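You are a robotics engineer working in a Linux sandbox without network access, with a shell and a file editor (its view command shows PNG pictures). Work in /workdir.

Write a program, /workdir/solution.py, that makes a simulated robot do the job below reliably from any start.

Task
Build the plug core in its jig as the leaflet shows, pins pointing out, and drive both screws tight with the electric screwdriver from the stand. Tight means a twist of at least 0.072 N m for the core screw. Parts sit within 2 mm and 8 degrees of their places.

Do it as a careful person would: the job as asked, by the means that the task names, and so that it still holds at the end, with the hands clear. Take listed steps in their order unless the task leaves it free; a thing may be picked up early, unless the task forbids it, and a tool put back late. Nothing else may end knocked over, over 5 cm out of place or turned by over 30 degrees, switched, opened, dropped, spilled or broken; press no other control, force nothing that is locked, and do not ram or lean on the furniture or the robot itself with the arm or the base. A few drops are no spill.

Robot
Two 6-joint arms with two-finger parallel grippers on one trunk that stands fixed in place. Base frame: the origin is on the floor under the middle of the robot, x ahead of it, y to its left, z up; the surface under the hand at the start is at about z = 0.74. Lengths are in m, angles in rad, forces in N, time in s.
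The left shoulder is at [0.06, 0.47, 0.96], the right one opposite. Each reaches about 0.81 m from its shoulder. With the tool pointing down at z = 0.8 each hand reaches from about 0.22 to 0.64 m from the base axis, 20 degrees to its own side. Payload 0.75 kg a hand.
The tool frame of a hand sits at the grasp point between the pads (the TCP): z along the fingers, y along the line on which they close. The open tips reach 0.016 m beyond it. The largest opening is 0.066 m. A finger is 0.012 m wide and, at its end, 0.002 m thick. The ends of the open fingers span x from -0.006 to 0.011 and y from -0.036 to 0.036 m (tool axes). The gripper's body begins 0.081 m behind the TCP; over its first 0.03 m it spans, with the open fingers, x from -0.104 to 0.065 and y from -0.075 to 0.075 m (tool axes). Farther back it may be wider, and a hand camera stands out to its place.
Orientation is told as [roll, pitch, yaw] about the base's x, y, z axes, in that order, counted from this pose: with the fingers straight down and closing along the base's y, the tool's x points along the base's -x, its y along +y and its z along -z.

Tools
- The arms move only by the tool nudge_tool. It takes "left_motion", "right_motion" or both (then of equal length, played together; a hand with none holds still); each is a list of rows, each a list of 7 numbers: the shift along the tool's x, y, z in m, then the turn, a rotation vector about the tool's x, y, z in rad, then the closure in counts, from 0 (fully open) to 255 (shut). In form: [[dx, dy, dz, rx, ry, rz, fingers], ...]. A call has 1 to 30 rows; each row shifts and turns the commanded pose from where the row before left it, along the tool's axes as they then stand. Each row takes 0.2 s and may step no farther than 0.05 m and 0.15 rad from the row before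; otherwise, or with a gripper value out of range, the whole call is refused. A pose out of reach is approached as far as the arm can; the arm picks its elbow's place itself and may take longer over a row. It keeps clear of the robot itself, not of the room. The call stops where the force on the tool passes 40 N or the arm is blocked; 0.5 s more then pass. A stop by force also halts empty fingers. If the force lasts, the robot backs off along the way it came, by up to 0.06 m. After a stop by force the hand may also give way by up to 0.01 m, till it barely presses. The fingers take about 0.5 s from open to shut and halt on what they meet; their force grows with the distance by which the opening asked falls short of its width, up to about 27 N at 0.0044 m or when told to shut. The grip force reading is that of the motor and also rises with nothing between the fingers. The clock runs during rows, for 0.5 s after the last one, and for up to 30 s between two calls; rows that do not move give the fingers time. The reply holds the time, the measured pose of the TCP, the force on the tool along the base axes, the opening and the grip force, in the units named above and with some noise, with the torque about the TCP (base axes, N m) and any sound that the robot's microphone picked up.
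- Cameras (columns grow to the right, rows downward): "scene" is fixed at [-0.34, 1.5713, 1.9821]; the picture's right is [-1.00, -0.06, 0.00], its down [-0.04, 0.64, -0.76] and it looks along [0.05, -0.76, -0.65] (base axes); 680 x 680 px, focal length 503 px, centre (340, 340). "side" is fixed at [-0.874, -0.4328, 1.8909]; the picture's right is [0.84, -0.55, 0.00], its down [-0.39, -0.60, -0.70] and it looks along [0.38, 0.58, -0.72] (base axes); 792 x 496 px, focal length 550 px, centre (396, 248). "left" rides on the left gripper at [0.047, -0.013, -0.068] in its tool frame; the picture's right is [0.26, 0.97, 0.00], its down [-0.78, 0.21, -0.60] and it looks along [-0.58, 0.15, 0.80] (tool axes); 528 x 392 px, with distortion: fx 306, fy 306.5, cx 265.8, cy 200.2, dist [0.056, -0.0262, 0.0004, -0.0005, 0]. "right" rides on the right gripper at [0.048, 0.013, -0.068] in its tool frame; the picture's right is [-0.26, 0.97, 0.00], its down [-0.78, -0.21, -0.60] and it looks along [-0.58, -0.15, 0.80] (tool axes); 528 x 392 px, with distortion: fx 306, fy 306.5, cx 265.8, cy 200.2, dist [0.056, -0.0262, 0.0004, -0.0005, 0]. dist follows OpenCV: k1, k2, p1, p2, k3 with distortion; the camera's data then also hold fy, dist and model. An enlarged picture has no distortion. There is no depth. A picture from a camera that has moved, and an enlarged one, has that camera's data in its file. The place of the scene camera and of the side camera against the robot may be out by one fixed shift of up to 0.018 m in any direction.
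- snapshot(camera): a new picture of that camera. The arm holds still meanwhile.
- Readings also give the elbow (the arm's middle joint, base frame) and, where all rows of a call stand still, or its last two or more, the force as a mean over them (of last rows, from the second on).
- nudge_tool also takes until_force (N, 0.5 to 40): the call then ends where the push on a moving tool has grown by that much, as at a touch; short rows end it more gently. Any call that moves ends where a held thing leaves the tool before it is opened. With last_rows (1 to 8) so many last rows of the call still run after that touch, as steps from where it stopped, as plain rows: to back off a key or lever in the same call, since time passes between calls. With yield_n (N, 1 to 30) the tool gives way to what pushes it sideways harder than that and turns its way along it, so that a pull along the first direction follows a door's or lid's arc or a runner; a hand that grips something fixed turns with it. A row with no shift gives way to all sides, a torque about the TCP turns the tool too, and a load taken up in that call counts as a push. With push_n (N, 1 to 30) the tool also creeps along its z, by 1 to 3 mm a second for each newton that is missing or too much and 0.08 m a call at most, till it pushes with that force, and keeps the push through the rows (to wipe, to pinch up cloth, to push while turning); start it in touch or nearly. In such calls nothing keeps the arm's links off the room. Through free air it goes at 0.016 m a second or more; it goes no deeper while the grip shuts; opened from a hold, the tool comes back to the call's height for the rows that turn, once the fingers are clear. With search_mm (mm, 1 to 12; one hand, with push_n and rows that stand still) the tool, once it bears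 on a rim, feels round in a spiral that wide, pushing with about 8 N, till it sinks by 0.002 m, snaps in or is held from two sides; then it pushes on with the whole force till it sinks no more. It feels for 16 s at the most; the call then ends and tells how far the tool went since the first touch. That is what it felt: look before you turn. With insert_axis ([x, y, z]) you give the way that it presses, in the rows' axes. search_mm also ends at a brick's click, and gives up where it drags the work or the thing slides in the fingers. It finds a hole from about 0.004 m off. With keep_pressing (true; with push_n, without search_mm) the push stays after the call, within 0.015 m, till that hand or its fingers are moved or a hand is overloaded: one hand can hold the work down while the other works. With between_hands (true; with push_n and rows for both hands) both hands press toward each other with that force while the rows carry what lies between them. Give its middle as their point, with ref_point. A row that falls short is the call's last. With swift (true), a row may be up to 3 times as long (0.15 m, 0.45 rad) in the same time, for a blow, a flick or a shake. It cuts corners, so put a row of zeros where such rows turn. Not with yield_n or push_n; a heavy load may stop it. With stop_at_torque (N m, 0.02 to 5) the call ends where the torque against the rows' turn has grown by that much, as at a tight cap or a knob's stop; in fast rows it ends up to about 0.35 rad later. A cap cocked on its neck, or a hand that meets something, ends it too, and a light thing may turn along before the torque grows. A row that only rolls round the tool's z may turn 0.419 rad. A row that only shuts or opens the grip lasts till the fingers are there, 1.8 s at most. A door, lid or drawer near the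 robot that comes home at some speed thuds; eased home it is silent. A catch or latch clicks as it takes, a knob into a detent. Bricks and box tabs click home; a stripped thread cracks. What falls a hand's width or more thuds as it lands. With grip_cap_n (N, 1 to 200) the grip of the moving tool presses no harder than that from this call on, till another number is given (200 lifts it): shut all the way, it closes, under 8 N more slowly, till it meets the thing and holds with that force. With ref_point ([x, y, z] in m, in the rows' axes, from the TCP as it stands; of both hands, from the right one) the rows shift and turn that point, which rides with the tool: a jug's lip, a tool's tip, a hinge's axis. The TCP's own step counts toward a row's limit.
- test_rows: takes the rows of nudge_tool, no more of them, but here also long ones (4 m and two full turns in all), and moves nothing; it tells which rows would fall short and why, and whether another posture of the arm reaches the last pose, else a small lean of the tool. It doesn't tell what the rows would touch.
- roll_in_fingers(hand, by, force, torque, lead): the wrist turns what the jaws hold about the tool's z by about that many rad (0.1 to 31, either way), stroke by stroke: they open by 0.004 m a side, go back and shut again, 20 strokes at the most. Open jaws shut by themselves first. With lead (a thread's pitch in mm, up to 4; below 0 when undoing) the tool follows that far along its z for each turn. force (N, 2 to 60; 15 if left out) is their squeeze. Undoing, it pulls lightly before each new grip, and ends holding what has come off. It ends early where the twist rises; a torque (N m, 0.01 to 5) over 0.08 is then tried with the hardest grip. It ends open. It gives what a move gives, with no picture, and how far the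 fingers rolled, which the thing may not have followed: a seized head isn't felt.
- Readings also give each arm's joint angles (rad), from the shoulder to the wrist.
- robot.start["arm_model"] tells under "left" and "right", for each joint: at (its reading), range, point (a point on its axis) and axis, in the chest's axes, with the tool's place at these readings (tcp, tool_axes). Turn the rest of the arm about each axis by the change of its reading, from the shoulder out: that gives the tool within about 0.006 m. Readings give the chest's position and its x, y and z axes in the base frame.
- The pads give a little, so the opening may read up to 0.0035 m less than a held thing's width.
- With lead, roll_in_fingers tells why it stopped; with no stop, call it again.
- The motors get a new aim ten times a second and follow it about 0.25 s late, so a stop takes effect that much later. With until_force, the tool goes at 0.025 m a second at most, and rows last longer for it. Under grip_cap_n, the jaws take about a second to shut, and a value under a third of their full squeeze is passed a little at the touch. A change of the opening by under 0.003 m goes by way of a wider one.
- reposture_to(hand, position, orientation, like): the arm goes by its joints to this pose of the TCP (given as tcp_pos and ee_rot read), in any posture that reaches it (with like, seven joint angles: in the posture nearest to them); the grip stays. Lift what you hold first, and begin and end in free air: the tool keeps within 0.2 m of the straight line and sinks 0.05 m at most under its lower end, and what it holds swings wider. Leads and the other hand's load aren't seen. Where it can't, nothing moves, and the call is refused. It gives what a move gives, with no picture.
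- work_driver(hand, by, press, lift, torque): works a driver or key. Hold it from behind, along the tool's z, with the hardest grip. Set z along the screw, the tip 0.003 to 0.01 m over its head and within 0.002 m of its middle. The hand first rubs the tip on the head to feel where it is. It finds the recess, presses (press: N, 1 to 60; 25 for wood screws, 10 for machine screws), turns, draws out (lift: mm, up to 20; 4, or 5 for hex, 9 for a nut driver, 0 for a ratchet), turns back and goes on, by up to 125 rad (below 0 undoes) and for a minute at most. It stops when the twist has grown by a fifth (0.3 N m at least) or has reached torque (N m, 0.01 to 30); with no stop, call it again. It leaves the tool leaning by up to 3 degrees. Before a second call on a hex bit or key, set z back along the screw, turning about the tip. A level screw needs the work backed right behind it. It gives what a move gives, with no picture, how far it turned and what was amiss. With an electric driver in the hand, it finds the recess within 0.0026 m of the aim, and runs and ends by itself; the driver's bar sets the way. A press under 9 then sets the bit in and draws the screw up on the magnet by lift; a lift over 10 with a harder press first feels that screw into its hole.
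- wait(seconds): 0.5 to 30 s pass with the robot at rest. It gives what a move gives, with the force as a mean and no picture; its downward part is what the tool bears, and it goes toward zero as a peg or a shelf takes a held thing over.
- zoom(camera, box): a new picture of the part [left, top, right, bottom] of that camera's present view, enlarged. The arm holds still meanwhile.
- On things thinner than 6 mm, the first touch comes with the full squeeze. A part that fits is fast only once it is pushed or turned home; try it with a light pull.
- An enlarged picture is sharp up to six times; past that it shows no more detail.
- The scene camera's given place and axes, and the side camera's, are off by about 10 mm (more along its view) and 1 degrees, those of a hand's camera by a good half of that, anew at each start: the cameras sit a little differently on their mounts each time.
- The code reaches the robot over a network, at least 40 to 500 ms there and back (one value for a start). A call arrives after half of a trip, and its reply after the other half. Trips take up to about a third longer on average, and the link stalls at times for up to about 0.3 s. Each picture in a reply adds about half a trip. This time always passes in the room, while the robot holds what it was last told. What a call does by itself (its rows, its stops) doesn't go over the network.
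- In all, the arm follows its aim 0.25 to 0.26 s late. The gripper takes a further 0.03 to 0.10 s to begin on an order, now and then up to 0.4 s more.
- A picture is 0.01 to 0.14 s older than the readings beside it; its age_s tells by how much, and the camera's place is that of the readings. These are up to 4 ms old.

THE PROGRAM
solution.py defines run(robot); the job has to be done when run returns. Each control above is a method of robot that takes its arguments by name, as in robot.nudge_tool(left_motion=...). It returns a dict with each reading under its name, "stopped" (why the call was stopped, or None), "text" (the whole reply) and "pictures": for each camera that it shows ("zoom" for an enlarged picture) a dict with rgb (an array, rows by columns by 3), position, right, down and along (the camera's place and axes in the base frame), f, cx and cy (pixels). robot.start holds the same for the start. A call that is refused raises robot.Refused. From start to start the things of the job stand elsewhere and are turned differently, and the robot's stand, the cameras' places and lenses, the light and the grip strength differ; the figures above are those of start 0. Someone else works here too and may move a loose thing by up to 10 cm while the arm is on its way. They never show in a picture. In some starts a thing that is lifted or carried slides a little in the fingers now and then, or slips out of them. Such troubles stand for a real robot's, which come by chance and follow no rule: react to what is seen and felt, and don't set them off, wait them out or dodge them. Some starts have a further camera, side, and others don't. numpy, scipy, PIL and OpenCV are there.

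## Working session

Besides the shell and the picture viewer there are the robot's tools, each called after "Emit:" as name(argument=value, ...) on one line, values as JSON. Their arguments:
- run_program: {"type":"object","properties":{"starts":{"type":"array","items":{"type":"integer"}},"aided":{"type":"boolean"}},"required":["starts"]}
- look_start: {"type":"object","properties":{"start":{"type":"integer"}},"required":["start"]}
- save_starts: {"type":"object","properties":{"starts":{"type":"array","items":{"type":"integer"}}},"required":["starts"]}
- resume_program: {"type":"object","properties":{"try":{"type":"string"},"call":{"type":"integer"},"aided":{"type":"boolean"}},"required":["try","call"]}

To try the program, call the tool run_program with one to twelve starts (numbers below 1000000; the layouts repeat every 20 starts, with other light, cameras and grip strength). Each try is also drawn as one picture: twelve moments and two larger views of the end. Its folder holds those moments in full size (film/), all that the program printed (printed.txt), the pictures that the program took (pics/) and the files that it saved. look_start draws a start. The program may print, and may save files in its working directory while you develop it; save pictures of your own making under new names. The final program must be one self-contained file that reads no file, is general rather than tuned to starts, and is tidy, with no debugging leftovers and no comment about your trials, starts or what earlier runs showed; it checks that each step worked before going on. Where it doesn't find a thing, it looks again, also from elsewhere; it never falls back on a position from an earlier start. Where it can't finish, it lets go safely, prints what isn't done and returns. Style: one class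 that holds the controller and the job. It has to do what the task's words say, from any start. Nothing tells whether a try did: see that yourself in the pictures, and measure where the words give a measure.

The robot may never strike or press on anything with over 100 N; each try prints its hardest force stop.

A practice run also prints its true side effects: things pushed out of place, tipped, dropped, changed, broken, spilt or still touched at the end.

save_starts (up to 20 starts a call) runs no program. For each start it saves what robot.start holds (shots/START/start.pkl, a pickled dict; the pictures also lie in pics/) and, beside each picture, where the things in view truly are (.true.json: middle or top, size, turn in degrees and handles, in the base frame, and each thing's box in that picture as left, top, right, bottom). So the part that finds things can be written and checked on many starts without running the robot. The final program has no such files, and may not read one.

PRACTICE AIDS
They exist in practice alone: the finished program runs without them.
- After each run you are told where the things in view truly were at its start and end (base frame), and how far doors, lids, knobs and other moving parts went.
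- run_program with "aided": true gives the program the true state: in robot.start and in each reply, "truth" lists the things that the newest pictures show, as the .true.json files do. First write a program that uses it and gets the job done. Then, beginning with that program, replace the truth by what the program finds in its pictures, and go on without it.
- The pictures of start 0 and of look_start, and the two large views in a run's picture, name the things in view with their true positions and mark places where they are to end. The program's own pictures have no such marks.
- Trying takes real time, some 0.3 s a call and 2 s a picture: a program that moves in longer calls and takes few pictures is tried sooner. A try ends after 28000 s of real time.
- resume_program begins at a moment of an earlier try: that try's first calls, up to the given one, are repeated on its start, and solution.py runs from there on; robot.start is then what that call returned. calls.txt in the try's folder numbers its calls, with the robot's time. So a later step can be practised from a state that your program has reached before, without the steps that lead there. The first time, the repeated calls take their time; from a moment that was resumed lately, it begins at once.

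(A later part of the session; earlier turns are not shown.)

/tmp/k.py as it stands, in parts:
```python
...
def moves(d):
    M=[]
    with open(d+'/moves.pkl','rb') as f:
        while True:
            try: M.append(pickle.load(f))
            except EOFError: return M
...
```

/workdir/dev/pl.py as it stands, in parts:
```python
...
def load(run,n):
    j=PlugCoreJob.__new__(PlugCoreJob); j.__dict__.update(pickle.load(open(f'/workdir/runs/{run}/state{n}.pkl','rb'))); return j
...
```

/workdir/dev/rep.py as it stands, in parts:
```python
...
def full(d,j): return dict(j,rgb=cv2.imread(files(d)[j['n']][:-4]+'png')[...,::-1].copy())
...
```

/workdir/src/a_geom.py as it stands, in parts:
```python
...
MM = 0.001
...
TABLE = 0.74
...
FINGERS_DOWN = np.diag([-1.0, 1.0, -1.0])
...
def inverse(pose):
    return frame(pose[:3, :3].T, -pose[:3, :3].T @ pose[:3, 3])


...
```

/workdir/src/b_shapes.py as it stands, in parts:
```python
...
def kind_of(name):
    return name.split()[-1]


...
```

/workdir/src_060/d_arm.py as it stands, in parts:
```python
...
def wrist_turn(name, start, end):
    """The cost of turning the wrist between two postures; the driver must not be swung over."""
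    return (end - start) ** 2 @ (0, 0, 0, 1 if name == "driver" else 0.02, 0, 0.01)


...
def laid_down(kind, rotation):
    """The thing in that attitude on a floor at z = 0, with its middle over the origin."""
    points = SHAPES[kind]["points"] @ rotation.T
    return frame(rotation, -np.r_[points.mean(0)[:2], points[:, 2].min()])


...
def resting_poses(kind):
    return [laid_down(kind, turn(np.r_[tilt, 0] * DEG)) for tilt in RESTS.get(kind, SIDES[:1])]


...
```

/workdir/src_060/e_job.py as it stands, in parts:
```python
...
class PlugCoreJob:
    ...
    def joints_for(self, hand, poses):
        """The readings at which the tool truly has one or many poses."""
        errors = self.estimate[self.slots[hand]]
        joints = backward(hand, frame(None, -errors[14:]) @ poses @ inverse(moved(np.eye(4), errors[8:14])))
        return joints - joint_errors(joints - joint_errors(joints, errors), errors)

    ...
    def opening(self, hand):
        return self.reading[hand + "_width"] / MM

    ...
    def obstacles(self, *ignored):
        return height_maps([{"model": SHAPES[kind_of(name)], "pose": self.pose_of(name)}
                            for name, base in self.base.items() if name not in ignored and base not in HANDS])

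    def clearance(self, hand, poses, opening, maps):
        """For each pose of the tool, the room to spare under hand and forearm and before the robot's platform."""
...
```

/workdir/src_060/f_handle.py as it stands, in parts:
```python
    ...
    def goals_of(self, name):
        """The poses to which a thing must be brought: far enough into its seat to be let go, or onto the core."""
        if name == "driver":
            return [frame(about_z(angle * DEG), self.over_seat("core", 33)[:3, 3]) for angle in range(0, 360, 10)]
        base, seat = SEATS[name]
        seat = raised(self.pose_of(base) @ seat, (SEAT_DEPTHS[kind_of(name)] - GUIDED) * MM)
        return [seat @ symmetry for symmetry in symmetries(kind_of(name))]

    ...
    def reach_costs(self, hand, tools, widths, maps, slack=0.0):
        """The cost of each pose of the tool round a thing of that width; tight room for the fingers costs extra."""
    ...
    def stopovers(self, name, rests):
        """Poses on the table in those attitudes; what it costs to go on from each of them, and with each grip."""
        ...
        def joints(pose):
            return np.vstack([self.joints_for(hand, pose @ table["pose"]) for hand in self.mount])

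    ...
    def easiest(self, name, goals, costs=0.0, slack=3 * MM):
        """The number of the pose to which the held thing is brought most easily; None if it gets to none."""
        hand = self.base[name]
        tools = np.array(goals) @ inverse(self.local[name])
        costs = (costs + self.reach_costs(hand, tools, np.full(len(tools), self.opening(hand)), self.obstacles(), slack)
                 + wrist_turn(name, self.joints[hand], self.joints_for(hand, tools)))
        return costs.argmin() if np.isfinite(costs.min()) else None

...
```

```bash
cd /workdir; grep -n "def plan_makeshift" -A45 src/f_handle.py; grep -n "def makeshift_grips" -A40 src/d_arm.py; grep -n '"shell"' src/d_arm.py; sed -n 100,124p runs/063_start324/log.txt | head -5; grep -n "PLAN\|MAKESHIFT" runs/063_start324/log.txt
cat > /tmp/t.py <<'E'
import sys; sys.path[:0]=['/workdir','/workdir/dev']
from pl import *
j=load('063_start324',148)
print(j.base); print(j.local['shell'].round(4))
name='shell'; hand=j.base[name]
rests = [*resting_poses(kind_of(name)), laid_down(kind_of(name), FINGERS_DOWN @ j.local[name][:3, :3])]
stops,costs,_=j.stopovers(name,rests)
print(len(stops),len(rests))
tools=np.array(stops)@inverse(j.local[name])
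print(tools[::48,2,3]-TABLE, tools[::48,2,2])
maps=j.obstacles(name)
for g in (0,1,5): print(j.clearance(hand,tools,j.opening(hand)+g,maps)[::12]*1000)
print(j.opening(hand))
print(j.easiest(name,j.goals_of(name)))
E
python /tmp/t.py
```

```text
244:    def plan_makeshift(self, name):
245-        """Hand, grip, width and skew by which a thing that allows no proper grip can at least be lifted."""
246-        pose, maps = self.pose_of(name), self.obstacles(name)[:2] + self.obstacles()[2:]
247-        table = makeshift_grips(kind_of(name), pose)
248-        for leeway, skew in LEEWAYS:
249-            costs = self.grip_costs(table, raised(pose, leeway * MM), maps, skew)
250-            if np.isfinite(costs.min()):
251-                return *self.cheapest(table, costs), skew
252-        self.forget(name)
253-        raise InterruptedError(f"no hand can get at the {name}")
254-
255-    def cheapest(self, table, costs):
256-        hand, grip = divmod(np.argmin(costs + self.variety(len(costs))), len(table["cost"]))
257-        return list(self.mount)[hand], table["pose"][grip], table["width"][grip]
258-
259-    def easiest(self, name, goals, costs=0.0, slack=3 * MM):
260-        """The number of the pose to which the held thing is brought most easily; None if it gets to none."""
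261-        hand = self.base[name]
262-        tools = np.array(goals) @ inverse(self.local[name])
263-        costs = (costs + self.reach_costs(hand, tools, np.full(len(tools), self.opening(hand)), self.obstacles(), slack)
264-                 + wrist_turn(name, self.joints[hand], self.joints_for(hand, tools)))
265-        return costs.argmin() if np.isfinite(costs.min()) else None
266-
267-    # ------------------------------------------------------------ handling the parts
268-
269-    def open_round(self, hand, name, pose, width, gaps):
270-        """Opens the fingers round a part by the widest of the gaps for which there is room at that pose."""
271-        maps = self.obstacles(name)
272-        roomy = [gap for gap in gaps if self.clearance(hand, pose[None], width + gap + 1, maps)[0] > -2.5 * MM]
273-        self.set_fingers(hand, width + max(roomy, default=gaps[0]))
274-
275-    def pinch(self, hand, name, grip, width):
276-        """Shuts the fingers on a thing, which their pads centre and set square."""
277-        self.set_fingers(hand, 0)
278-        if self.opening(hand) > width + 1.5:
279-            self.set_fingers(hand, self.opening(hand) + 4)
280-            self.approach(hand, raised(self.tool(hand), 3 * MM), tolerance=1 * MM, tries=3)
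281-            self.set_fingers(hand, 0)
282-        if not -min(2.5, width / 2) < self.opening(hand) - width < 1.5:
283-            self.set_fingers(hand, max(self.opening(hand), width) + 6)
284-            if self.setbacks and name in SEATS and self.base[name] not in HANDS:
285-                self.forget(name)
286-            raise InterruptedError(f"the fingers missed the {name}")
287-        off = step_between(self.pose_of(name) @ grip, self.tool(hand)) * (1, 0, 1, 0, 1, 0)
288-        self.note_carried(name, hand, self.tool(hand) @ inverse(moved(grip, off)))
289-
266:def makeshift_grips(kind, pose):
267-    """Ways to pinch a thing from above just as it lies; they serve to move it, not to fit it."""
268-    points = apply(pose, np.vstack(np.linspace(SHAPES[kind]["start"], SHAPES[kind]["end"], 30))) / MM
269-    centre = apply(pose, carried(GRIPS[kind]["pose"], PAD[None]).mean((0, 1))) / MM
270-    level, ways = pose[:3, np.argmin(abs(pose[2, :3]))], []
271-    for angle, shift in itertools.product(range(0, 180, 15), (0, -4, 4, -8, 8)):
272-        across, along, _ = about_z(np.arctan2(level[1], level[0]) + angle * DEG).T
273-        between = points[abs((points - centre) @ along - shift) < 5.5] - centre
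274-        if len(between) and np.ptp(between @ along) > 3:
275-            middle = centre + shift * along + (min(between @ across) + max(between @ across)) / 2 * across
276-            ways += grips(across, round(np.ptp(between @ across)), min(angle % 90, -angle % 90) / 8 + abs(shift) / 4,
277-                          middle, range(-48, 49, 12), (UP, max(between[:, 2].min() + 0.8, -5)))
278-    return tabled([(inverse(pose) @ tool, width, cost) for tool, width, cost in ways if width < 58])
279-
160:         "shell": SIDES[::3], "cover": SIDES[::3]}
253:    ways["shell"] = (round_grips(50, 2.5, (80, 90, 100), (0, 0.02)) + round_grips(50, 4.7, range(40, 141, 10), (1.5, 0))
256:    ways["core"] = ways["shell"] + round_grips(50, 13, range(40, 141, 10), (3, 0.01))
[82]   approach 1 (-0.6 -1.1 -1.2 | -0.3 0.3 -0.1)
[83]  travel r [0.88 0.78 1.54 1.44 0.46 1.27] (0.1 -1.9 -3.4 | -0.3 -0.0 0.1)
[83] DROP shell [351.    25.77 835.67] 0.4365480888111568
[85] MISHAP dropped shell
[85] TRUTH [('e shell', 406, 48, 746, -62.0, 180), ('e cover', 286, -2, 752, -93.0, 0), ('ct fork', 393, -173, 752, -81.0, 0), ('ct fork', 401, -225, 752, -81.0, 0), ('divider', 410, -278, 752, -81.0, 0), ('carrier', 356, -219, 752, -81.0, 0), ('e screw', 363, -263, 755, -81.0, 0), ('e screw', 368, -295, 755, -81.0, 0), ('ll tray', 289, 46, 747, -93.0, 0), (' holder', 380, -228, 745, -81.0, 0), ('d inlet', 325, 408, 755, -90.0, 0)]
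91:[59] PLAN shell right lean 24 (np.int64(50), 0) at (290.2 97.3 743.6 | 0.0 0.0 -93.8) None 0.3s
114:[102] MAKESHIFT shell
115:[102] PLAN shell left lean -0 (np.int64(50), 0) at (401.3 51.3 752.3 | 180.0 0.0 -62.1) None 0.4s
{'holder': None, 'tray': None, 'jig': None, 'stand': None, 'driver': 'stand', 'leaflet': None, 'first fork': 'holder', 'second fork': 'holder', 'divider': 'holder', 'carrier': 'holder', 'first screw': 'holder', 'second screw': 'holder', 'cutout': None, 'cover': None, 'shell': 'right'}
[[-0.66  0.75  0.03  0.  ]
 [ 0.75  0.66  0.01 -0.  ]
 [-0.02  0.03 -1.    0.02]
 [ 0.    0.    0.    1.  ]]
144 3
[ 0.02 -0.01  0.02] [-1.  1. -1.]
[   4.71    4.71    4.71    4.71 -237.02 -237.02 -237.02 -237.02    5.86    5.86    5.62    5.86]
[   4.71    4.71    4.71    4.71 -237.02 -237.02 -237.02 -237.02    5.86    5.86    5.62    5.86]
[   4.69    4.69    4.69    4.69 -237.02 -237.02 -237.02 -237.02    5.86    5.86    5.62    5.86]
48.4
None
```

```bash
cd /workdir; grep -n "def wrist_turn" -A10 src/*.py; grep -n "def strain" -A14 src/*.py; grep -n "def joints_for" -A16 src/*.py; cat >> /tmp/t.py <<'E'
print(j.reach_costs(hand,tools,np.full(len(tools),j.opening(hand)),j.obstacles(),2*MM)[::4])
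print(wrist_turn(name,j.joints[hand],j.joints_for(hand,tools)))
print(j.joints_for(hand,tools)[::12]); print(np.array(stops)[::12,:3,3])
print(j.local['shell']*1000)
E
python /tmp/t.py | tail -40
```

```text
src/d_arm.py:78:def wrist_turn(name, start, end):
src/d_arm.py-79-    """The cost of turning the wrist between two postures; the driver must not be swung over."""
src/d_arm.py-80-    return (end - start) ** 2 @ (0, 0, 0, 1 if name == "driver" else 0.02, 0, 0.01)
src/d_arm.py-81-
src/d_arm.py-82-
src/d_arm.py-83-def hand_pose(tip, heading, pitch):
src/d_arm.py-84-    """The tool with its fingertips at a point; with pitch they lean away from the camera's side."""
src/d_arm.py-85-    rotation = about_z(heading) @ about_y(-pitch) @ FINGERS_DOWN
src/d_arm.py-86-    return frame(rotation, tip - rotation @ TIP)
src/d_arm.py-87-
src/d_arm.py-88-
src/d_arm.py:72:def strain(joints, slack=0.0):
src/d_arm.py-73-    """A cost that rises near the ends of the joints' ranges and is infinite beyond them."""
src/d_arm.py-74-    room = np.minimum(joints - LOWEST, HIGHEST - joints)
src/d_arm.py-75-    return np.where(room.min(-1) > -min(slack, 0.05), 2 * np.sum(np.maximum(1 - room / 0.3, 0) ** 2, -1), np.inf)
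src/d_arm.py-76-
src/d_arm.py-77-
src/d_arm.py-78-def wrist_turn(name, start, end):
src/d_arm.py-79-    """The cost of turning the wrist between two postures; the driver must not be swung over."""
src/d_arm.py-80-    return (end - start) ** 2 @ (0, 0, 0, 1 if name == "driver" else 0.02, 0, 0.01)
src/d_arm.py-81-
src/d_arm.py-82-
src/d_arm.py-83-def hand_pose(tip, heading, pitch):
src/d_arm.py-84-    """The tool with its fingertips at a point; with pitch they lean away from the camera's side."""
src/d_arm.py-85-    rotation = about_z(heading) @ about_y(-pitch) @ FINGERS_DOWN
src/d_arm.py-86-    return frame(rotation, tip - rotation @ TIP)
src/e_job.py:91:    def joints_for(self, hand, poses):
src/e_job.py-92-        """The readings at which the tool truly has one or many poses."""
src/e_job.py-93-        errors = self.estimate[self.slots[hand]]
src/e_job.py-94-        joints = backward(hand, frame(None, -errors[14:]) @ poses @ inverse(moved(np.eye(4), errors[8:14])))
src/e_job.py-95-        return joints - joint_errors(joints - joint_errors(joints, errors), errors)
src/e_job.py-96-
src/e_job.py-97-    def pose_of(self, name, estimate=None):
src/e_job.py-98-        if name in HANDS:
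src/e_job.py-99-            return self.tool(name)
src/e_job.py-100-        if self.base[name]:
src/e_job.py-101-            return self.pose_of(self.base[name]) @ self.local[name]
src/e_job.py-102-        place = (self.estimate if estimate is None else estimate)[self.slots[name]]
src/e_job.py-103-        return frame(about_z(place[3]), place[:3]) @ self.local[name]
src/e_job.py-104-
src/e_job.py-105-    def stack_under(self, name):
src/e_job.py-106-        """The thing and all that bears it, from the bottom up."""
src/e_job.py-107-        return [*self.stack_under(self.base[name]), name] if self.base.get(name) else [name]
144 3
[ 0.02 -0.01  0.02] [-1.  1. -1.]
[   4.71    4.71    4.71    4.71 -237.02 -237.02 -237.02 -237.02    5.86    5.86    5.62    5.86]
[   4.71    4.71    4.71    4.71 -237.02 -237.02 -237.02 -237.02    5.86    5.86    5.62    5.86]
[   4.69    4.69    4.69    4.69 -237.02 -237.02 -237.02 -237.02    5.86    5.86    5.62    5.86]
48.4
None
[inf inf inf inf inf inf inf inf inf inf inf inf inf inf inf inf inf inf inf inf inf inf inf inf inf inf inf inf inf inf inf inf inf inf inf inf]
[0.09 0.09 0.09 0.09 0.1  0.12 0.14 0.16 0.19 0.23 0.13 0.11 0.1  0.09 0.09 0.09 0.1  0.11 0.14 0.16 0.19 0.23 0.13 0.11 0.09 0.09 0.09 0.09 0.1  0.12 0.14 0.17 0.2  0.23 0.13 0.11 0.1  0.09 0.09
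 0.09 0.1  0.11 0.13 0.16 0.18 0.22 0.14 0.11 0.56 0.55 0.54 0.54 0.55 0.57 0.07 0.15 0.12 0.09 0.06 0.05 0.56 0.55 0.54 0.54 0.55 0.57 0.06 0.16 0.12 0.09 0.07 0.05 0.56 0.55 0.54 0.54 0.56 0.57
 0.07 0.15 0.12 0.09 0.06 0.04 0.56 0.55 0.54 0.54 0.55 0.57 0.06 0.17 0.13 0.1  0.07 0.05 0.09 0.09 0.1  0.11 0.13 0.15 0.18 0.22 0.14 0.12 0.1  0.09 0.09 0.09 0.1  0.11 0.13 0.15 0.18 0.21 0.14
 0.12 0.1  0.09 0.09 0.09 0.1  0.11 0.13 0.15 0.18 0.22 0.14 0.12 0.1  0.09 0.09 0.09 0.09 0.11 0.12 0.14 0.17 0.2  0.24 0.12 0.11 0.09]
[[ 0.98  1.42  0.3   0.02  1.4   1.84]
 [ 1.03  1.42  0.3   0.01  1.4   1.9 ]
 [ 0.95  1.42  0.3   0.02  1.4   1.82]
 [ 1.13  1.42  0.3   0.01  1.4   2.  ]
 [ 0.99  1.99  0.3  -3.14  2.33 -0.12]
 [ 1.05  1.96  0.3  -3.15  2.29 -0.17]
 [ 0.97  1.93  0.3  -3.14  2.27 -0.09]
 [ 1.14  1.94  0.3  -3.15  2.27 -0.27]
 [ 0.99  1.42  0.3  -0.01  1.42  1.01]
 [ 1.04  1.42  0.3  -0.01  1.42  1.06]
 [ 0.96  1.42  0.3  -0.01  1.42  0.98]
 [ 1.14  1.42  0.3  -0.01  1.42  1.16]]
[[0.42 0.08 0.74]
 [0.42 0.15 0.74]
 [0.49 0.15 0.74]
 [0.37 0.21 0.74]
 [0.42 0.08 0.75]
 [0.42 0.15 0.75]
 [0.49 0.15 0.75]
 [0.37 0.21 0.75]
 [0.42 0.08 0.74]
 [0.42 0.15 0.74]
 [0.49 0.15 0.74]
 [0.37 0.21 0.74]]
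[[-659.6   750.91   32.6     3.67]
 [ 751.43  659.77    6.8    -0.18]
 [ -16.4    28.98 -999.45   21.13]
 [   0.      0.      0.   1000.  ]]
```

```bash
cd /workdir; sed -n 225,265p src/d_arm.py; grep -n "PLAN\|pinch\|MISHAP\|DROP\|lower" runs/063_start325/log.txt | head -20; grep -n "PLAN\|pinch\|MISHAP\|DROP" runs/063_start330/log.txt | head -40; grep -n '"shell"\|"cover"\|"tray"' -A3 src/b_shapes.py | head -60
```

```text
        for up in [turn(angle * DEG * across).round() @ np.roll(across, 1) for angle in range(0, 360, 90)]:
            if cost is None:
                break
            ways += grips(across, width, cost, middle, range(-48, 49, 6 if up[2] else 16), level(up, 8))
            ways += grips(across, width, cost + 2, middle, range(-48, 49, 8) if up[2] else (), level(up, 5.5))
            ways += grips(across, width, cost + 1, middle, range(36, 55, 3),
                          level(up, 10.5), level(np.cross(across, up), 10.5))
    return ways


def round_grips(width, height, closings, cost):
    """Grips on an upright round thing; `cost` rises with the turn away from closing along its y."""
    return [way for closing in closings
            for way in grips(about_z(closing * DEG)[:, 0], width, cost[0] + cost[1] * abs(closing - 90),
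                             (0, 0, height), range(-48, 49, 6), (UP, 0))]


def tabled(ways):
    return dict(zip(("pose", "width", "cost"), map(np.array, zip(*ways))))


def grip_table():
    ways = {kind: block_grips((*FOOTPRINTS[kind], 16), (0, 0, 8), costs) for kind, costs in
            (("fork", (0, 3, 2)), ("divider", (0, None, 1)), ("cutout", (1, 0, 1)), ("carrier", (None, 0, 0)))}
    # At some leans of the hand, a screw's head hides its shank from the camera.
    ways["screw"] = [(pose, width, cost + 2 * (0.29 < pose[2, 0] < 0.66)) for pose, width, cost in
                     block_grips((8.6, 8.6, 11), (0, 0, 15.5), (0, None, None))
                     + round_grips(8.6, 13, range(30, 180, 30), (0, 0))]
    ways["shell"] = (round_grips(50, 2.5, (80, 90, 100), (0, 0.02)) + round_grips(50, 4.7, range(40, 141, 10), (1.5, 0))
                     + grips(np.eye(3)[1], 24, 2, (29, 0, 4.7), range(-48, 49, 6), (UP, 0)))
    ways["cover"] = round_grips(50, 7, range(40, 141, 10), (0, 0.01)) + round_grips(50, 11, (60, 90, 120), (2, 0))
    ways["core"] = ways["shell"] + round_grips(50, 13, range(40, 141, 10), (3, 0.01))
    ways["driver"] = [(hand_pose(0.135 * UP, heading * DEG, pitch * DEG), 42, abs(pitch + 72) / 30 + heading % 180 / 9)
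                      for heading in range(0, 360, 90) for pitch in range(-90, -64, 5)]
    ways["holder"] = grips(np.eye(3)[1], 0, 0, (*POCKETS["second fork"], 10), (-12, 0, 12), (UP, 0))
    return {kind: tabled(rows) for kind, rows in ways.items()}


GRIPS = grip_table()


123:[87] PLAN shell left lean 36 (np.int64(50), 0) at (432.8 209.5 744.2 | 0.0 0.0 178.3) None 0.1s
129:[101]   lower 4 (-0.5 -0.2 0.8 | -0.2 0.2 0.1) [0.2 0.1 0.9] 
130:[104]   pinch shell 50 56.1
131:[104] MISHAP the fingers missed the shell
135:[109] PLAN shell left lean 36 (np.int64(50), 0) at (431.4 212.2 744.4 | 0.0 0.0 178.5) None 0.2s
139:[113] MISHAP the shell is not where it was
147:[123] PLAN shell left lean -42 (np.int64(24), 0) at (373.5 143.2 743.7 | 0.0 0.0 26.4) None 0.1s
153:[143]   lower 8 (1.7 -1.1 -0.0 | -0.3 0.0 0.1) [-1.   1.7  2.5] 
154:[145]   pinch shell 24 23.0
158:[150] DROP shell [441.69  43.04 813.13] 0.050730379584584484
159:[152] MISHAP dropped shell
167:[160] PLAN shell right lean 31 (np.int64(50), 0) at (449.8 49.3 748.7 | 17.9 8.2 19.5) tray 0.1s
173:[182]   lower 8 (0.3 1.5 1.1 | 0.0 0.1 0.2) [-2.  -2.2  2.2] 
174:[184]   pinch shell 50 48.7
185:[200]   lower 2 (0.1 0.9 0.9 | 0.5 -0.2 0.4) [-3.2 -4.3  0.6] (0.3 0.6 6.9 | 1.3 1.0 -0.4)
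186:[201]   lower 1 (0.5 1.2 0.4 | 0.6 -0.2 0.4) [-2.8 -4.2  0.7] (0.3 0.4 5.4 | 1.3 0.9 -0.4)
187:[202]   lower 1 (0.5 1.1 -1.1 | 0.6 -0.2 0.4) [-4.3 -7.2  3.4] (0.0 0.6 4.9 | 1.3 0.9 -0.4)
188:[202]   lower 0 (0.0 0.0 -3.9 | 0.6 -0.2 0.4) [-4.3 -7.2  3.4] (0.0 0.6 4.9 | 1.3 0.9 -0.4)
190:[206]   lower 3 (0.1 0.8 -4.6 | 0.2 0.2 0.5) [-1.9 -0.5  3.8] (0.6 0.7 4.6 | 0.2 -0.2 -0.5)
200:[223]   lower 3 (-0.0 1.1 0.7 | 0.1 -0.2 -0.2) [ 0.3 -0.7  0.6] (0.5 -0.9 7.1 | -1.7 1.4 0.2)
128:[96] PLAN shell left lean 0 (np.int64(50), 0) at (473.2 389.2 744.2 | 0.0 0.0 -76.2) None 0.2s
135:[115]   pinch shell 50 48.8
139:[120] DROP shell [486.75 159.87 828.92] -0.03371433707048266
140:[122] MISHAP dropped shell
164:[142] PLAN shell left lean 0 (np.int64(56), 0) at (499.7 257.8 761.1 | 175.4 -8.3 -9.7) tray 0.3s
172:[170]   pinch shell 56 65.9
173:[170] MISHAP the fingers missed the shell
186:[184] PLAN shell left lean 12 (np.int64(53), 0) at (496.8 259.8 757.6 | 180.0 0.0 -7.9) None 0.3s
193:[203]   pinch shell 53 59.0
194:[203] MISHAP the fingers missed the shell
207:[216] PLAN shell left lean 0 (np.int64(53), 0) at (497.9 257.3 757.3 | 180.0 0.0 -13.8) None 0.3s
214:[240]   pinch shell 53 59.1
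215:[240] MISHAP the fingers missed the shell
224:[250] PLAN shell left lean 24 (np.int64(54), 0) at (501.5 256.3 760.4 | 173.5 7.4 -18.3) tray 0.3s
231:[273]   pinch shell 54 60.5
232:[273] MISHAP the fingers missed the shell
248:[287] PLAN shell left lean 12 (np.int64(50), 0) at (505.0 257.8 756.0 | 180.0 0.0 -22.3) None 0.3s
255:[305]   pinch shell 50 48.7
265:[326]   pinch shell 50 48.7
281:[360] PLAN shell left lean 6 (np.int64(50), 0) at (328.8 49.7 738.9 | 0.0 0.0 149.2) None 0.2s
288:[378]   pinch shell 50 49.2
319:[411] PLAN cover left lean 0 (np.int64(50), 0) at (500.5 313.6 744.4 | 0.0 0.0 -84.6) None 0.2s
326:[432]   pinch cover 50 49.0
330:[437] DROP cover [468.01  84.98 839.13] 0.08646500595795747
331:[439] MISHAP dropped cover
338:[446] PLAN cover left lean 1 (np.int64(50), 0) at (467.1 83.6 762.9 | 0.1 11.0 -87.6) jig 0.1s
345:[468]   pinch cover 50 49.2
9:FOOTPRINTS = {"shell": (50, 50), "fork": (22, 4), "divider": (26, 3), "cutout": (8, 12), "carrier": (11, 17),
10:              "cover": (50, 50), "screw": (5, 5)}
11-POCKETS = {"first fork": (-52, 22), "second fork": (0, 22), "divider": (54, 22), "cutout": (-62, -22),
12-           "carrier": (-22, -22), "first screw": (32, -22), "second screw": (64, -22)}
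13-UPSIDE_DOWN = frame(turn((np.pi, 0, 0)), 16 * MM * UP)
--
112:    "shell": solid(*shell_prisms()), "cover": cover_shape(),
113-    "carrier": solid(*carrier_prisms()), "screw": solid(*screw_prisms()),
114-    "divider": solid(prism(box(-13, 13, -1.5, 1.5), 0, 16, 1.3 * np.array(BLACK), bevel=0.5)),
115-    "cutout": solid(prism(box(-3.85, 3.85, -5.85, 5.85), 0, 16, IVORY, wall=0.7 * np.array(IVORY), trust=(1, 1, 1),
--
117:    "tray": solid(prism(box(-105, 105, -55, 55, 12), 0, 14, BLUE, pockets=[(box(-99, 99, -49, 49, 9), 4, 0.95)])),
118-    "stand": solid(prism(box(-52, 52, -35.4, 35.4), 0, STAND_TOP, PALE, wall=0.72 * np.array(PALE),
119-                         pockets=[(arc(5.3, count=16), 6, 0.3)], trust=(1, 1, 0.5)),
120-                   prism(box(-72, 72, -10, 10), 0, 5, STEEL, trust=(0, 0, 0))),
```

```bash
cd /workdir; ls runs/063_start325/*.pkl; sed -n 120,140p runs/063_start325/log.txt | cut -c1-220; grep -n "def obstacles" -A32 src/e_job.py;  grep -n "def clearance" -A16 src/e_job.py; grep -n "def shell_prisms" -A22 src/b_shapes.py; grep -n "^def grips" -A22 src/d_arm.py
```

```text
runs/063_start325/fits.pkl
runs/063_start325/moves.pkl
runs/063_start325/state104.pkl
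runs/063_start325/state113.pkl
runs/063_start325/state152.pkl
runs/063_start325/state269.pkl
runs/063_start325/state303.pkl
runs/063_start325/state38.pkl
runs/063_start325/state436.pkl
runs/063_start325/state47.pkl
runs/063_start325/state60.pkl
runs/063_start325/state62.pkl
runs/063_start325/state66.pkl
runs/063_start325/state68.pkl
runs/063_start325/state73.pkl
runs/063_start325/state75.pkl
runs/063_start325/state79.pkl
runs/063_start325/state80.pkl
runs/063_start325/state82.pkl
runs/063_start325/state84.pkl
runs/063_start325/state87.pkl
[87] STEP locate second screw
[87] CHECKPOINT locate t=207
[87] STEP fit shell
[87] PLAN shell left lean 36 (np.int64(50), 0) at (432.8 209.5 744.2 | 0.0 0.0 178.3) None 0.1s
[90]  travel l [-0.35  0.93  1.28 -0.65  1.25 -0.89] (1.1 -0.4 1.1 | -0.1 -0.1 -0.1)
[91]   study l shell 0.94/2105 (2.1 4.6 -0.5 | -0.1 0.1 0.3)
[93]   approach 2 (-0.9 -0.4 -0.1 | -0.0 -0.1 -0.4)
[94]   study l shell 0.87/3505 (0.0 0.2 0.3 | -0.1 0.4 0.1)
[96]   approach 2 (-0.7 -0.1 -0.1 | 0.1 -0.1 0.0)
[101]   lower 4 (-0.5 -0.2 0.8 | -0.2 0.2 0.1) [0.2 0.1 0.9] 
[104]   pinch shell 50 56.1
[104] MISHAP the fingers missed the shell
[104] TRUTH [('e shell', 380, 142, 750, 26.0, 0), ('e cover', 389, 87, 752, -103.0, 0), ('ct fork', 409, -202, 752, -78.0, 0), ('ct fork', 420, -252, 752, -78.0, 0), ('divider', 431, -305, 752, -78.0, 0), (' cutout', 503
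[104] CHECKPOINT mishap t=240
[107]     stir  [ 1.8 -0.7 -1.3] -0.0
[109] PLAN shell left lean 36 (np.int64(50), 0) at (431.4 212.2 744.4 | 0.0 0.0 178.5) None 0.2s
[111]  travel l [-0.33  0.93  1.29 -0.66  1.24 -0.88] (1.5 -0.3 1.9 | -0.1 -0.1 -0.2)
[112]   study l shell 0.08/2120 (14.1 5.4 0.9 | -0.0 0.0 -0.4)
[113]   study l shell 0.09/1760 (13.3 5.7 0.4 | -0.0 0.0 -0.9)
[113] MISHAP the shell is not where it was
[113] TRUTH [('e shell', 380, 142, 750, 26.0, 0), ('e cover', 389, 87, 752, -103.0, 0), ('ct fork', 409, -202, 752, -78.0, 0), ('ct fork', 420, -252, 752, -78.0, 0), ('divider', 431, -305, 752, -78.0, 0), (' cutout', 503
279:    def obstacles(self, *ignored):
280-        return height_maps([{"model": SHAPES[kind_of(name)], "pose": self.pose_of(name)}
281-                            for name, base in self.base.items() if name not in ignored and base not in HANDS])
282-
283-    def clearance(self, hand, poses, opening, maps):
284-        """For each pose of the tool, the room to spare under hand and forearm and before the robot's platform."""
285-        spare = [headroom(heights, poses, points) - margin * MM
286-                 for heights, points, margin in zip(maps, hand_points(opening), (0.6, 2, 7))]
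287-        forearm = forearm_points(hand, backward(hand, poses))
288-        spare = np.min([*spare, np.min(forearm[..., 2] - height_under(maps[-1], forearm), 1)], 0)
289-        near, margin = poses[:, 0, 3] < PLATFORM_EDGE + 0.12, (4, 9, 0)[self.setbacks % 3] * MM
290-        if near.any():
291-            gaps = platform_gaps(hand, self.joints_for(hand, poses[near]), opening)
292-            spare[near] = np.minimum(spare[near], gaps - margin)
293-        return spare
294-
295-    def route_to(self, hand, goal):
296-        """Joint angles, row by row, that lift the hand over what stands between it and the goal."""
297-        start, maps = self.tool(hand), self.obstacles()
298-        errors = self.estimate[self.slots[hand]]
299-        load = [apply(self.local[name], SHAPES[kind_of(name)]["points"][::4])
300-                for name, base in self.base.items() if base == hand]
301-        best = (-np.inf, None)
302-        for rise, pull in sorted(itertools.product((0, 0.03, 0.06, 0.1, 0.15, 0.21, 0.28), (0, 0.05, 0.11)), key=sum):
303-            level = min(start[2, 3], goal[2, 3]) + rise
304-            up, down = (self.joints_for(hand, np.array([raised(pose, share * max(level - pose[2, 3], 0))
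305-                                                        for share in (0, 0.33, 0.67, 1)])) for pose in (start, goal))
306-            middle = forward(hand, (up[-1] + down[-1]) / 2)
307-            middle = backward(hand, shifted(middle, pull * unit((SHOULDERS[hand] - middle[:3, 3]) * (1, 0.3, 0))))
308-            corners = np.vstack([up, np.r_[middle[:3], (up[-1, 3:] + down[-1, 3:]) / 2], down[::-1]])
309-            corners[1:-1] = np.clip(corners[1:-1], LOWEST - 0.1, HIGHEST + 0.03)
310-            effort = np.r_[0, np.cumsum(length(np.diff(corners, axis=0) / (0.07, 0.07, 0.12, 0.14, 0.14, 0.14)))]
311-            eased = np.sin(np.linspace(0, np.pi / 2, int(1.3 * effort[-1]) + 4)[1:]) ** 2 * effort[-1]
283:    def clearance(self, hand, poses, opening, maps):
284-        """For each pose of the tool, the room to spare under hand and forearm and before the robot's platform."""
285-        spare = [headroom(heights, poses, points) - margin * MM
286-                 for heights, points, margin in zip(maps, hand_points(opening), (0.6, 2, 7))]
287-        forearm = forearm_points(hand, backward(hand, poses))
288-        spare = np.min([*spare, np.min(forearm[..., 2] - height_under(maps[-1], forearm), 1)], 0)
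289-        near, margin = poses[:, 0, 3] < PLATFORM_EDGE + 0.12, (4, 9, 0)[self.setbacks % 3] * MM
290-        if near.any():
291-            gaps = platform_gaps(hand, self.joints_for(hand, poses[near]), opening)
292-            spare[near] = np.minimum(spare[near], gaps - margin)
293-        return spare
294-
295-    def route_to(self, hand, goal):
296-        """Joint angles, row by row, that lift the hand over what stands between it and the goal."""
297-        start, maps = self.tool(hand), self.obstacles()
298-        errors = self.estimate[self.slots[hand]]
299-        load = [apply(self.local[name], SHAPES[kind_of(name)]["points"][::4])
42:def shell_prisms():
43-    slots = [box(-5.45, 17.35, 4.25, 9.3), box(-5.45, 17.35, -9.3, -4.25), box(-7.95, 18.85, -2.05, 2.05),
44-             box(-18.4, -9.7, -6.35, 6.35), box(20.65, 32.4, -8.9, 8.9),
45-             arc(2.75, centre=(0, SCREW_HOLE), count=16), arc(2.75, centre=(0, -SCREW_HOLE), count=16)]
46-    return [prism(keyhole(25, 35, 12), 0, SHELL_FLANGE, 0.75 * np.array(GREY), sole=0.63 * np.array(GREY)),
47-            prism(keyhole(22, 35, 12), SHELL_FLANGE, SHELL_TOP, GREY, wall=0.5 * np.array(GREY),
48-                  pockets=[(slot, SLOT_FLOOR, 0.3) for slot in slots], trust=(1, 1, 0))]
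49-
50-
51-def cover_prisms(pose=None):
52-    holes = [(arc(2.95, centre=(0, y), count=16), 14.5, 0.3) for y in (SCREW_HOLE, -SCREW_HOLE)]
53-    skirt = np.vstack([arc(25, 30, 330, count=36), arc(22.5, 330, 30)])
54-    return [prism(skirt, 0, 14, GREY, trust=(0, 1, 0.3), pose=pose),
55-            prism(keyhole(25, 32.9, 11.1), 14, 16, GREY, pockets=holes, pose=pose)]
56-
57-
58-def cover_shape():
59-    bosses = [prism(arc(4.6, count=16), 2, 12, GREY, pockets=[(arc(2.95, count=12), 3, 0.3)], trust=(1.5, 0, 0),
60-                    pose=UPSIDE_DOWN @ at(0, y, 0)) for y in (SCREW_HOLE, -SCREW_HOLE)]
61-    hollow = prism(arc(22.5), 2, 2.1, 0.7 * np.array(GREY), trust=(0, 0, 0), pose=UPSIDE_DOWN)
62-    return solid(*cover_prisms(), hollow, *bosses)
63-
64-
200:def grips(across, width, cost, middle, leans, *levels):
201-    """Ways to pinch a thing along `across`, with the pads at `middle` (mm): the tool's pose, width and cost.
202-
203-    A level is a direction that may be up, and how high the fingertips then are over the middle;
204-    the hand leans from the first such direction by each of the angles given.
205-    """
206-    up, ways = levels[0][0], []
207-    for side, lean in itertools.product((1, -1), leans):
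208-        back = turn(lean * DEG * across) @ up
209-        rotation = np.c_[np.cross(back, side * across), side * across, -back]
210-        corners = (TIP_CORNERS - PAD) @ rotation.T
211-        pad = np.array(middle) * MM + sum((level * MM - min(corners @ way)) * way for way, level in levels)
212-        camera_low = rotation[:, 0] @ up < 0 and len(levels) == 1
213-        ways.append((frame(rotation, pad - rotation @ PAD), width, cost + (lean / (25 if camera_low else 40)) ** 2))
214-    return ways
215-
216-
217-def block_grips(size, middle, costs):
218-    """Grips on a block that has any side up, and those by which it can be tipped over onto the next side."""
219-    def level(up, depth):
220-        half = abs(up @ size) / 2
221-        return up, max(half - depth, 0.8 - half)
222-
```

```bash
cd /workdir; grep -n "TRUTH" runs/063_start325/log.txt | head -3 | cut -c1-700; python dev/ov.py 063_start325 91 94 112 113; sed -n 92,110p runs/063_start325/calls.txt | cut -c1-160
```

```text
132:[104] TRUTH [('e shell', 380, 142, 750, 26.0, 0), ('e cover', 389, 87, 752, -103.0, 0), ('ct fork', 409, -202, 752, -78.0, 0), ('ct fork', 420, -252, 752, -78.0, 0), ('divider', 431, -305, 752, -78.0, 0), (' cutout', 503, -364, 748, -55.0, 0), ('carrier', 374, -249, 752, -78.0, 0), ('e screw', 384, -293, 755, -78.0, 0), ('e screw', 390, -324, 755, -78.0, 0), ('ll tray', 401, 140, 747, -105.0, 0), ('shutter', 440, 407, 750, -90.0, 0), ('et face', 509, 407, 750, -90.0, 0), ('d inlet', 375, 407, 755, -90.0, 0)]
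140:[113] TRUTH [('e shell', 380, 142, 750, 26.0, 0), ('e cover', 389, 87, 752, -103.0, 0), ('ct fork', 409, -202, 752, -78.0, 0), ('ct fork', 420, -252, 752, -78.0, 0), ('divider', 431, -305, 752, -78.0, 0), (' cutout', 503, -364, 748, -55.0, 0), ('carrier', 374, -249, 752, -78.0, 0), ('e screw', 384, -293, 755, -78.0, 0), ('e screw', 390, -324, 755, -78.0, 0), ('ll tray', 401, 140, 747, -105.0, 0), ('shutter', 440, 407, 750, -90.0, 0), ('d inlet', 375, 407, 755, -90.0, 0), ('et face', 509, 407, 750, -90.0, 0)]
160:[152] TRUTH [('e shell', 458, 46, 753, 19.0, 20), ('e cover', 387, 88, 752, -102.0, 0), ('ct fork', 409, -202, 752, -78.0, 0), ('ct fork', 420, -252, 752, -78.0, 0), ('divider', 431, -305, 752, -78.0, 0), (' cutout', 503, -364, 748, -55.0, 0), ('carrier', 374, -249, 752, -78.0, 0), ('e screw', 384, -293, 755, -78.0, 0), ('e screw', 390, -324, 755, -78.0, 0), ('ll tray', 398, 141, 747, -106.0, 0), (' holder', 398, -257, 745, -78.0, 0), ('wdriver', 539, -280, 899, -90.0, 0), ('shutter', 440, 407, 750, -90.0, 0)]
92 227.9 s nudge_tool
93 228.8 s nudge_tool
94 229.1 s zoom
95 230.3 s nudge_tool
96 231.3 s nudge_tool
97 232.8 s nudge_tool
98 233.7 s nudge_tool
99 234.7 s nudge_tool
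100 235.7 s nudge_tool
101 236.7 s nudge_tool
102 237.6 s nudge_tool
103 239.0 s nudge_tool
104 240.3 s nudge_tool
105 241.3 s nudge_tool
106 242.3 s nudge_tool
107 245.2 s nudge_tool
108 246.2 s nudge_tool
109 247.4 s nudge_tool
110 248.6 s nudge_toolTraceback (most recent call last):
  File "/workdir/dev/ov.py", line 22, in <module>
    F=fits(rd(sys.argv[1])); ns=[int(a) for a in sys.argv[2:]]
           ~~^^^^^^^^^^^^^
  File "/workdir/dev/ov.py", line 20, in rd
    def rd(r): return glob.glob(f'/workdir/runs/{int(r.split("_")[0]):03d}_start{r.split("_")[1] if "_" in r else "*"}')[0]
                      ~~~~~~~~~~~~~~~~~~~~~~~~~~~~~~~~~~~~~~~~~~~~~~~~~~~~~~~~~~~~~~~~~~~~~~~~~~~~~~~~~~~~~~~~~~~~~~~~~~^^^
IndexError: list index out of range
```

View /workdir/v/m.png

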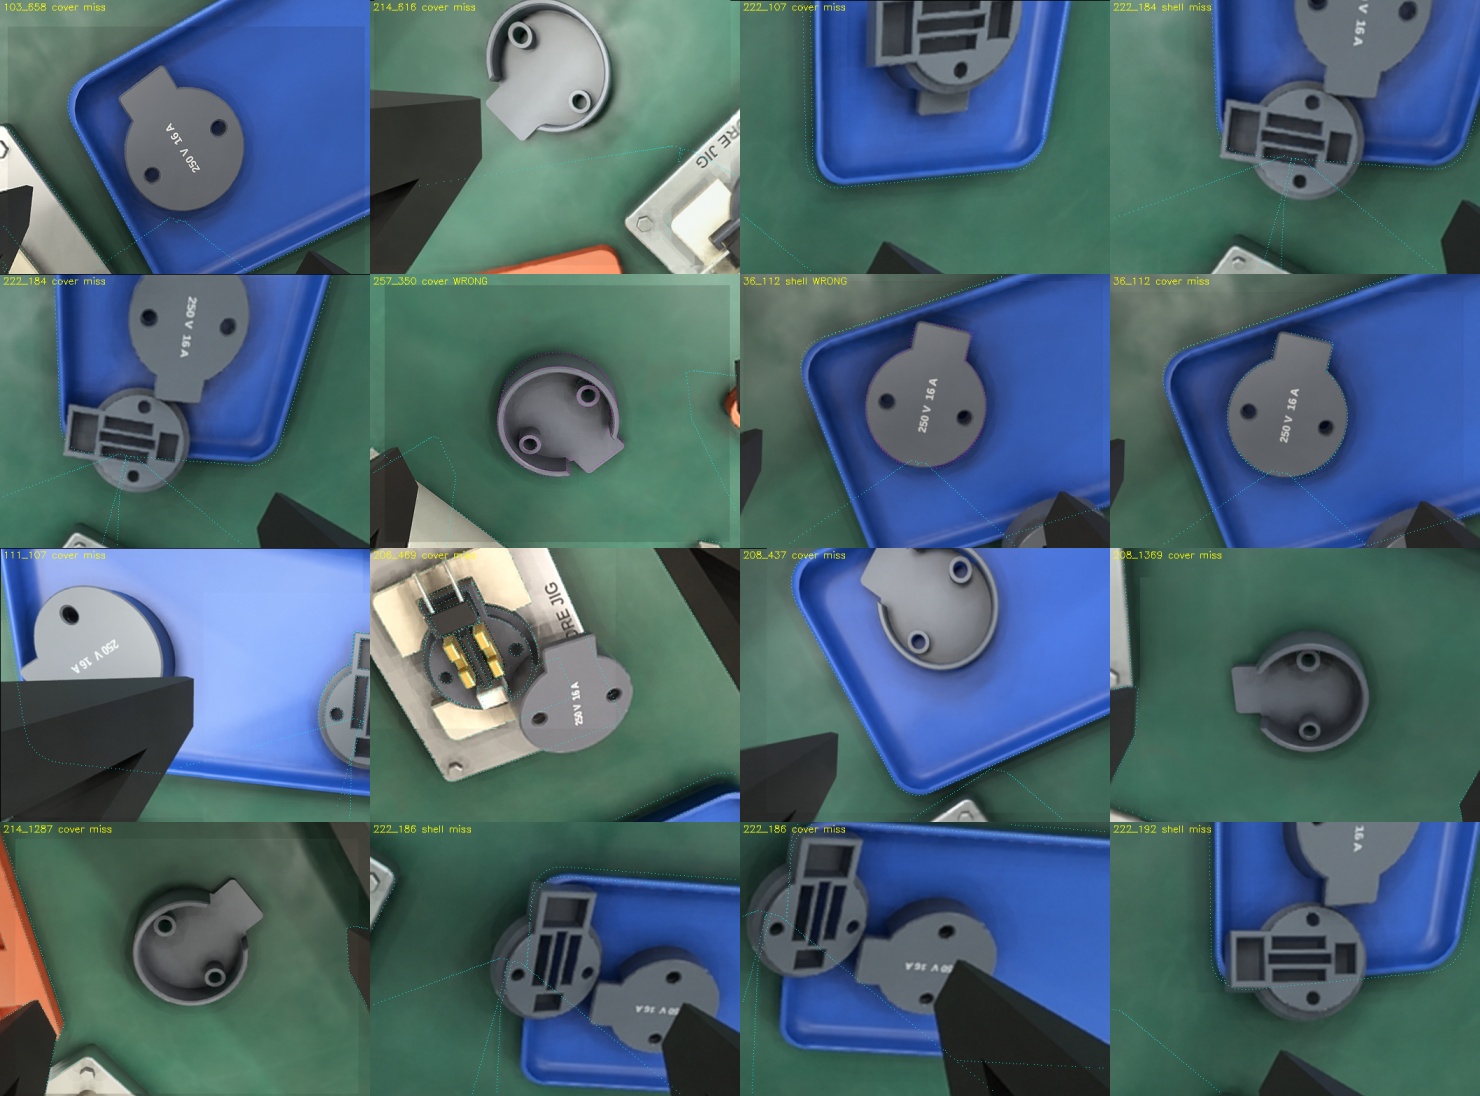

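```bash
cd /workdir; python dev/ov.py 63_325 91 94 112 113; python - <<'E'
import pickle
f=open('/workdir/runs/063_start325/moves.pkl','rb')
import numpy as np
np.set_printoptions(precision=1,suppress=True)
while True:
    try: m=pickle.load(f)
    except EOFError: break
    if 88<=m['n']<=110: print(m['n'],m['tool'][:3,3]*1000,np.array(m['F']),m['w'],m['t'])
E
```

```text
88 [ 303.7  527.9 1049.6] [ 0.  -0.5  0.1] 66.19999999999999 213.9
89 [ 304.1 -527.7 1047.3] [ 0.3 -0.2 -0.7] 65.69999999999999 219.3
90 [438.1 217.  795.8] [-2.3  0.1  0.2] 66.19999999999999 226.2
92 [436.2 217.  786.8] [-2.7  1.   1.3] 66.19999999999999 227.9
93 [438.5 219.8 778.1] [ 0.2 -0.6  1.3] 66.19999999999999 228.8
95 [438.1 220.  772.3] [-1.8  0.4  1.6] 66.19999999999999 230.3
96 [438.5 219.5 773.2] [ 0.4 -0.4 -1. ] 66.19999999999999 231.3
97 [438.6 219.  773.6] [ 0.7  0.  -0.7] 63.0 232.8
98 [437.4 219.9 769.2] [-1.7  1.1  0.6] 63.0 233.7
99 [437.5 219.5 766.7] [-1.3  1.3  1. ] 63.0 234.7
100 [437.6 219.3 763.3] [0.  0.4 1.2] 63.0 235.7
101 [438.2 219.5 760.9] [0.2 0.1 0.9] 63.0 236.7
102 [438.7 219.6 760.5] [ 0.7 -0.3 -0.1] 63.0 237.6
103 [437.8 219.8 760. ] [ 0.  -0.5 -0.1] 0.0 239.0
104 [438.1 219.8 759.9] [ 1.2 -1.  -0.1] 56.099999999999994 240.3
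105 [438.2 219.7 759.9] [-0.1  0.3 -0.2] 56.099999999999994 241.3
106 [438.1 219.7 759.9] [ 0.7 -0.2 -0.2] 56.099999999999994 242.3
107 [436.6 220.9 767.3] [ 1.8 -0.7 -1.3] 56.099999999999994 245.2
108 [438.  220.6 787.5] [ 1.9  0.  -1.3] 56.099999999999994 246.2
109 [437.2 220.8 787.9] [ 3.4 -0.6 -1.1] 66.0 247.4
110 [437.1 220.8 788. ] [ 2.2 -1.3 -1. ] 66.0 248.6
```

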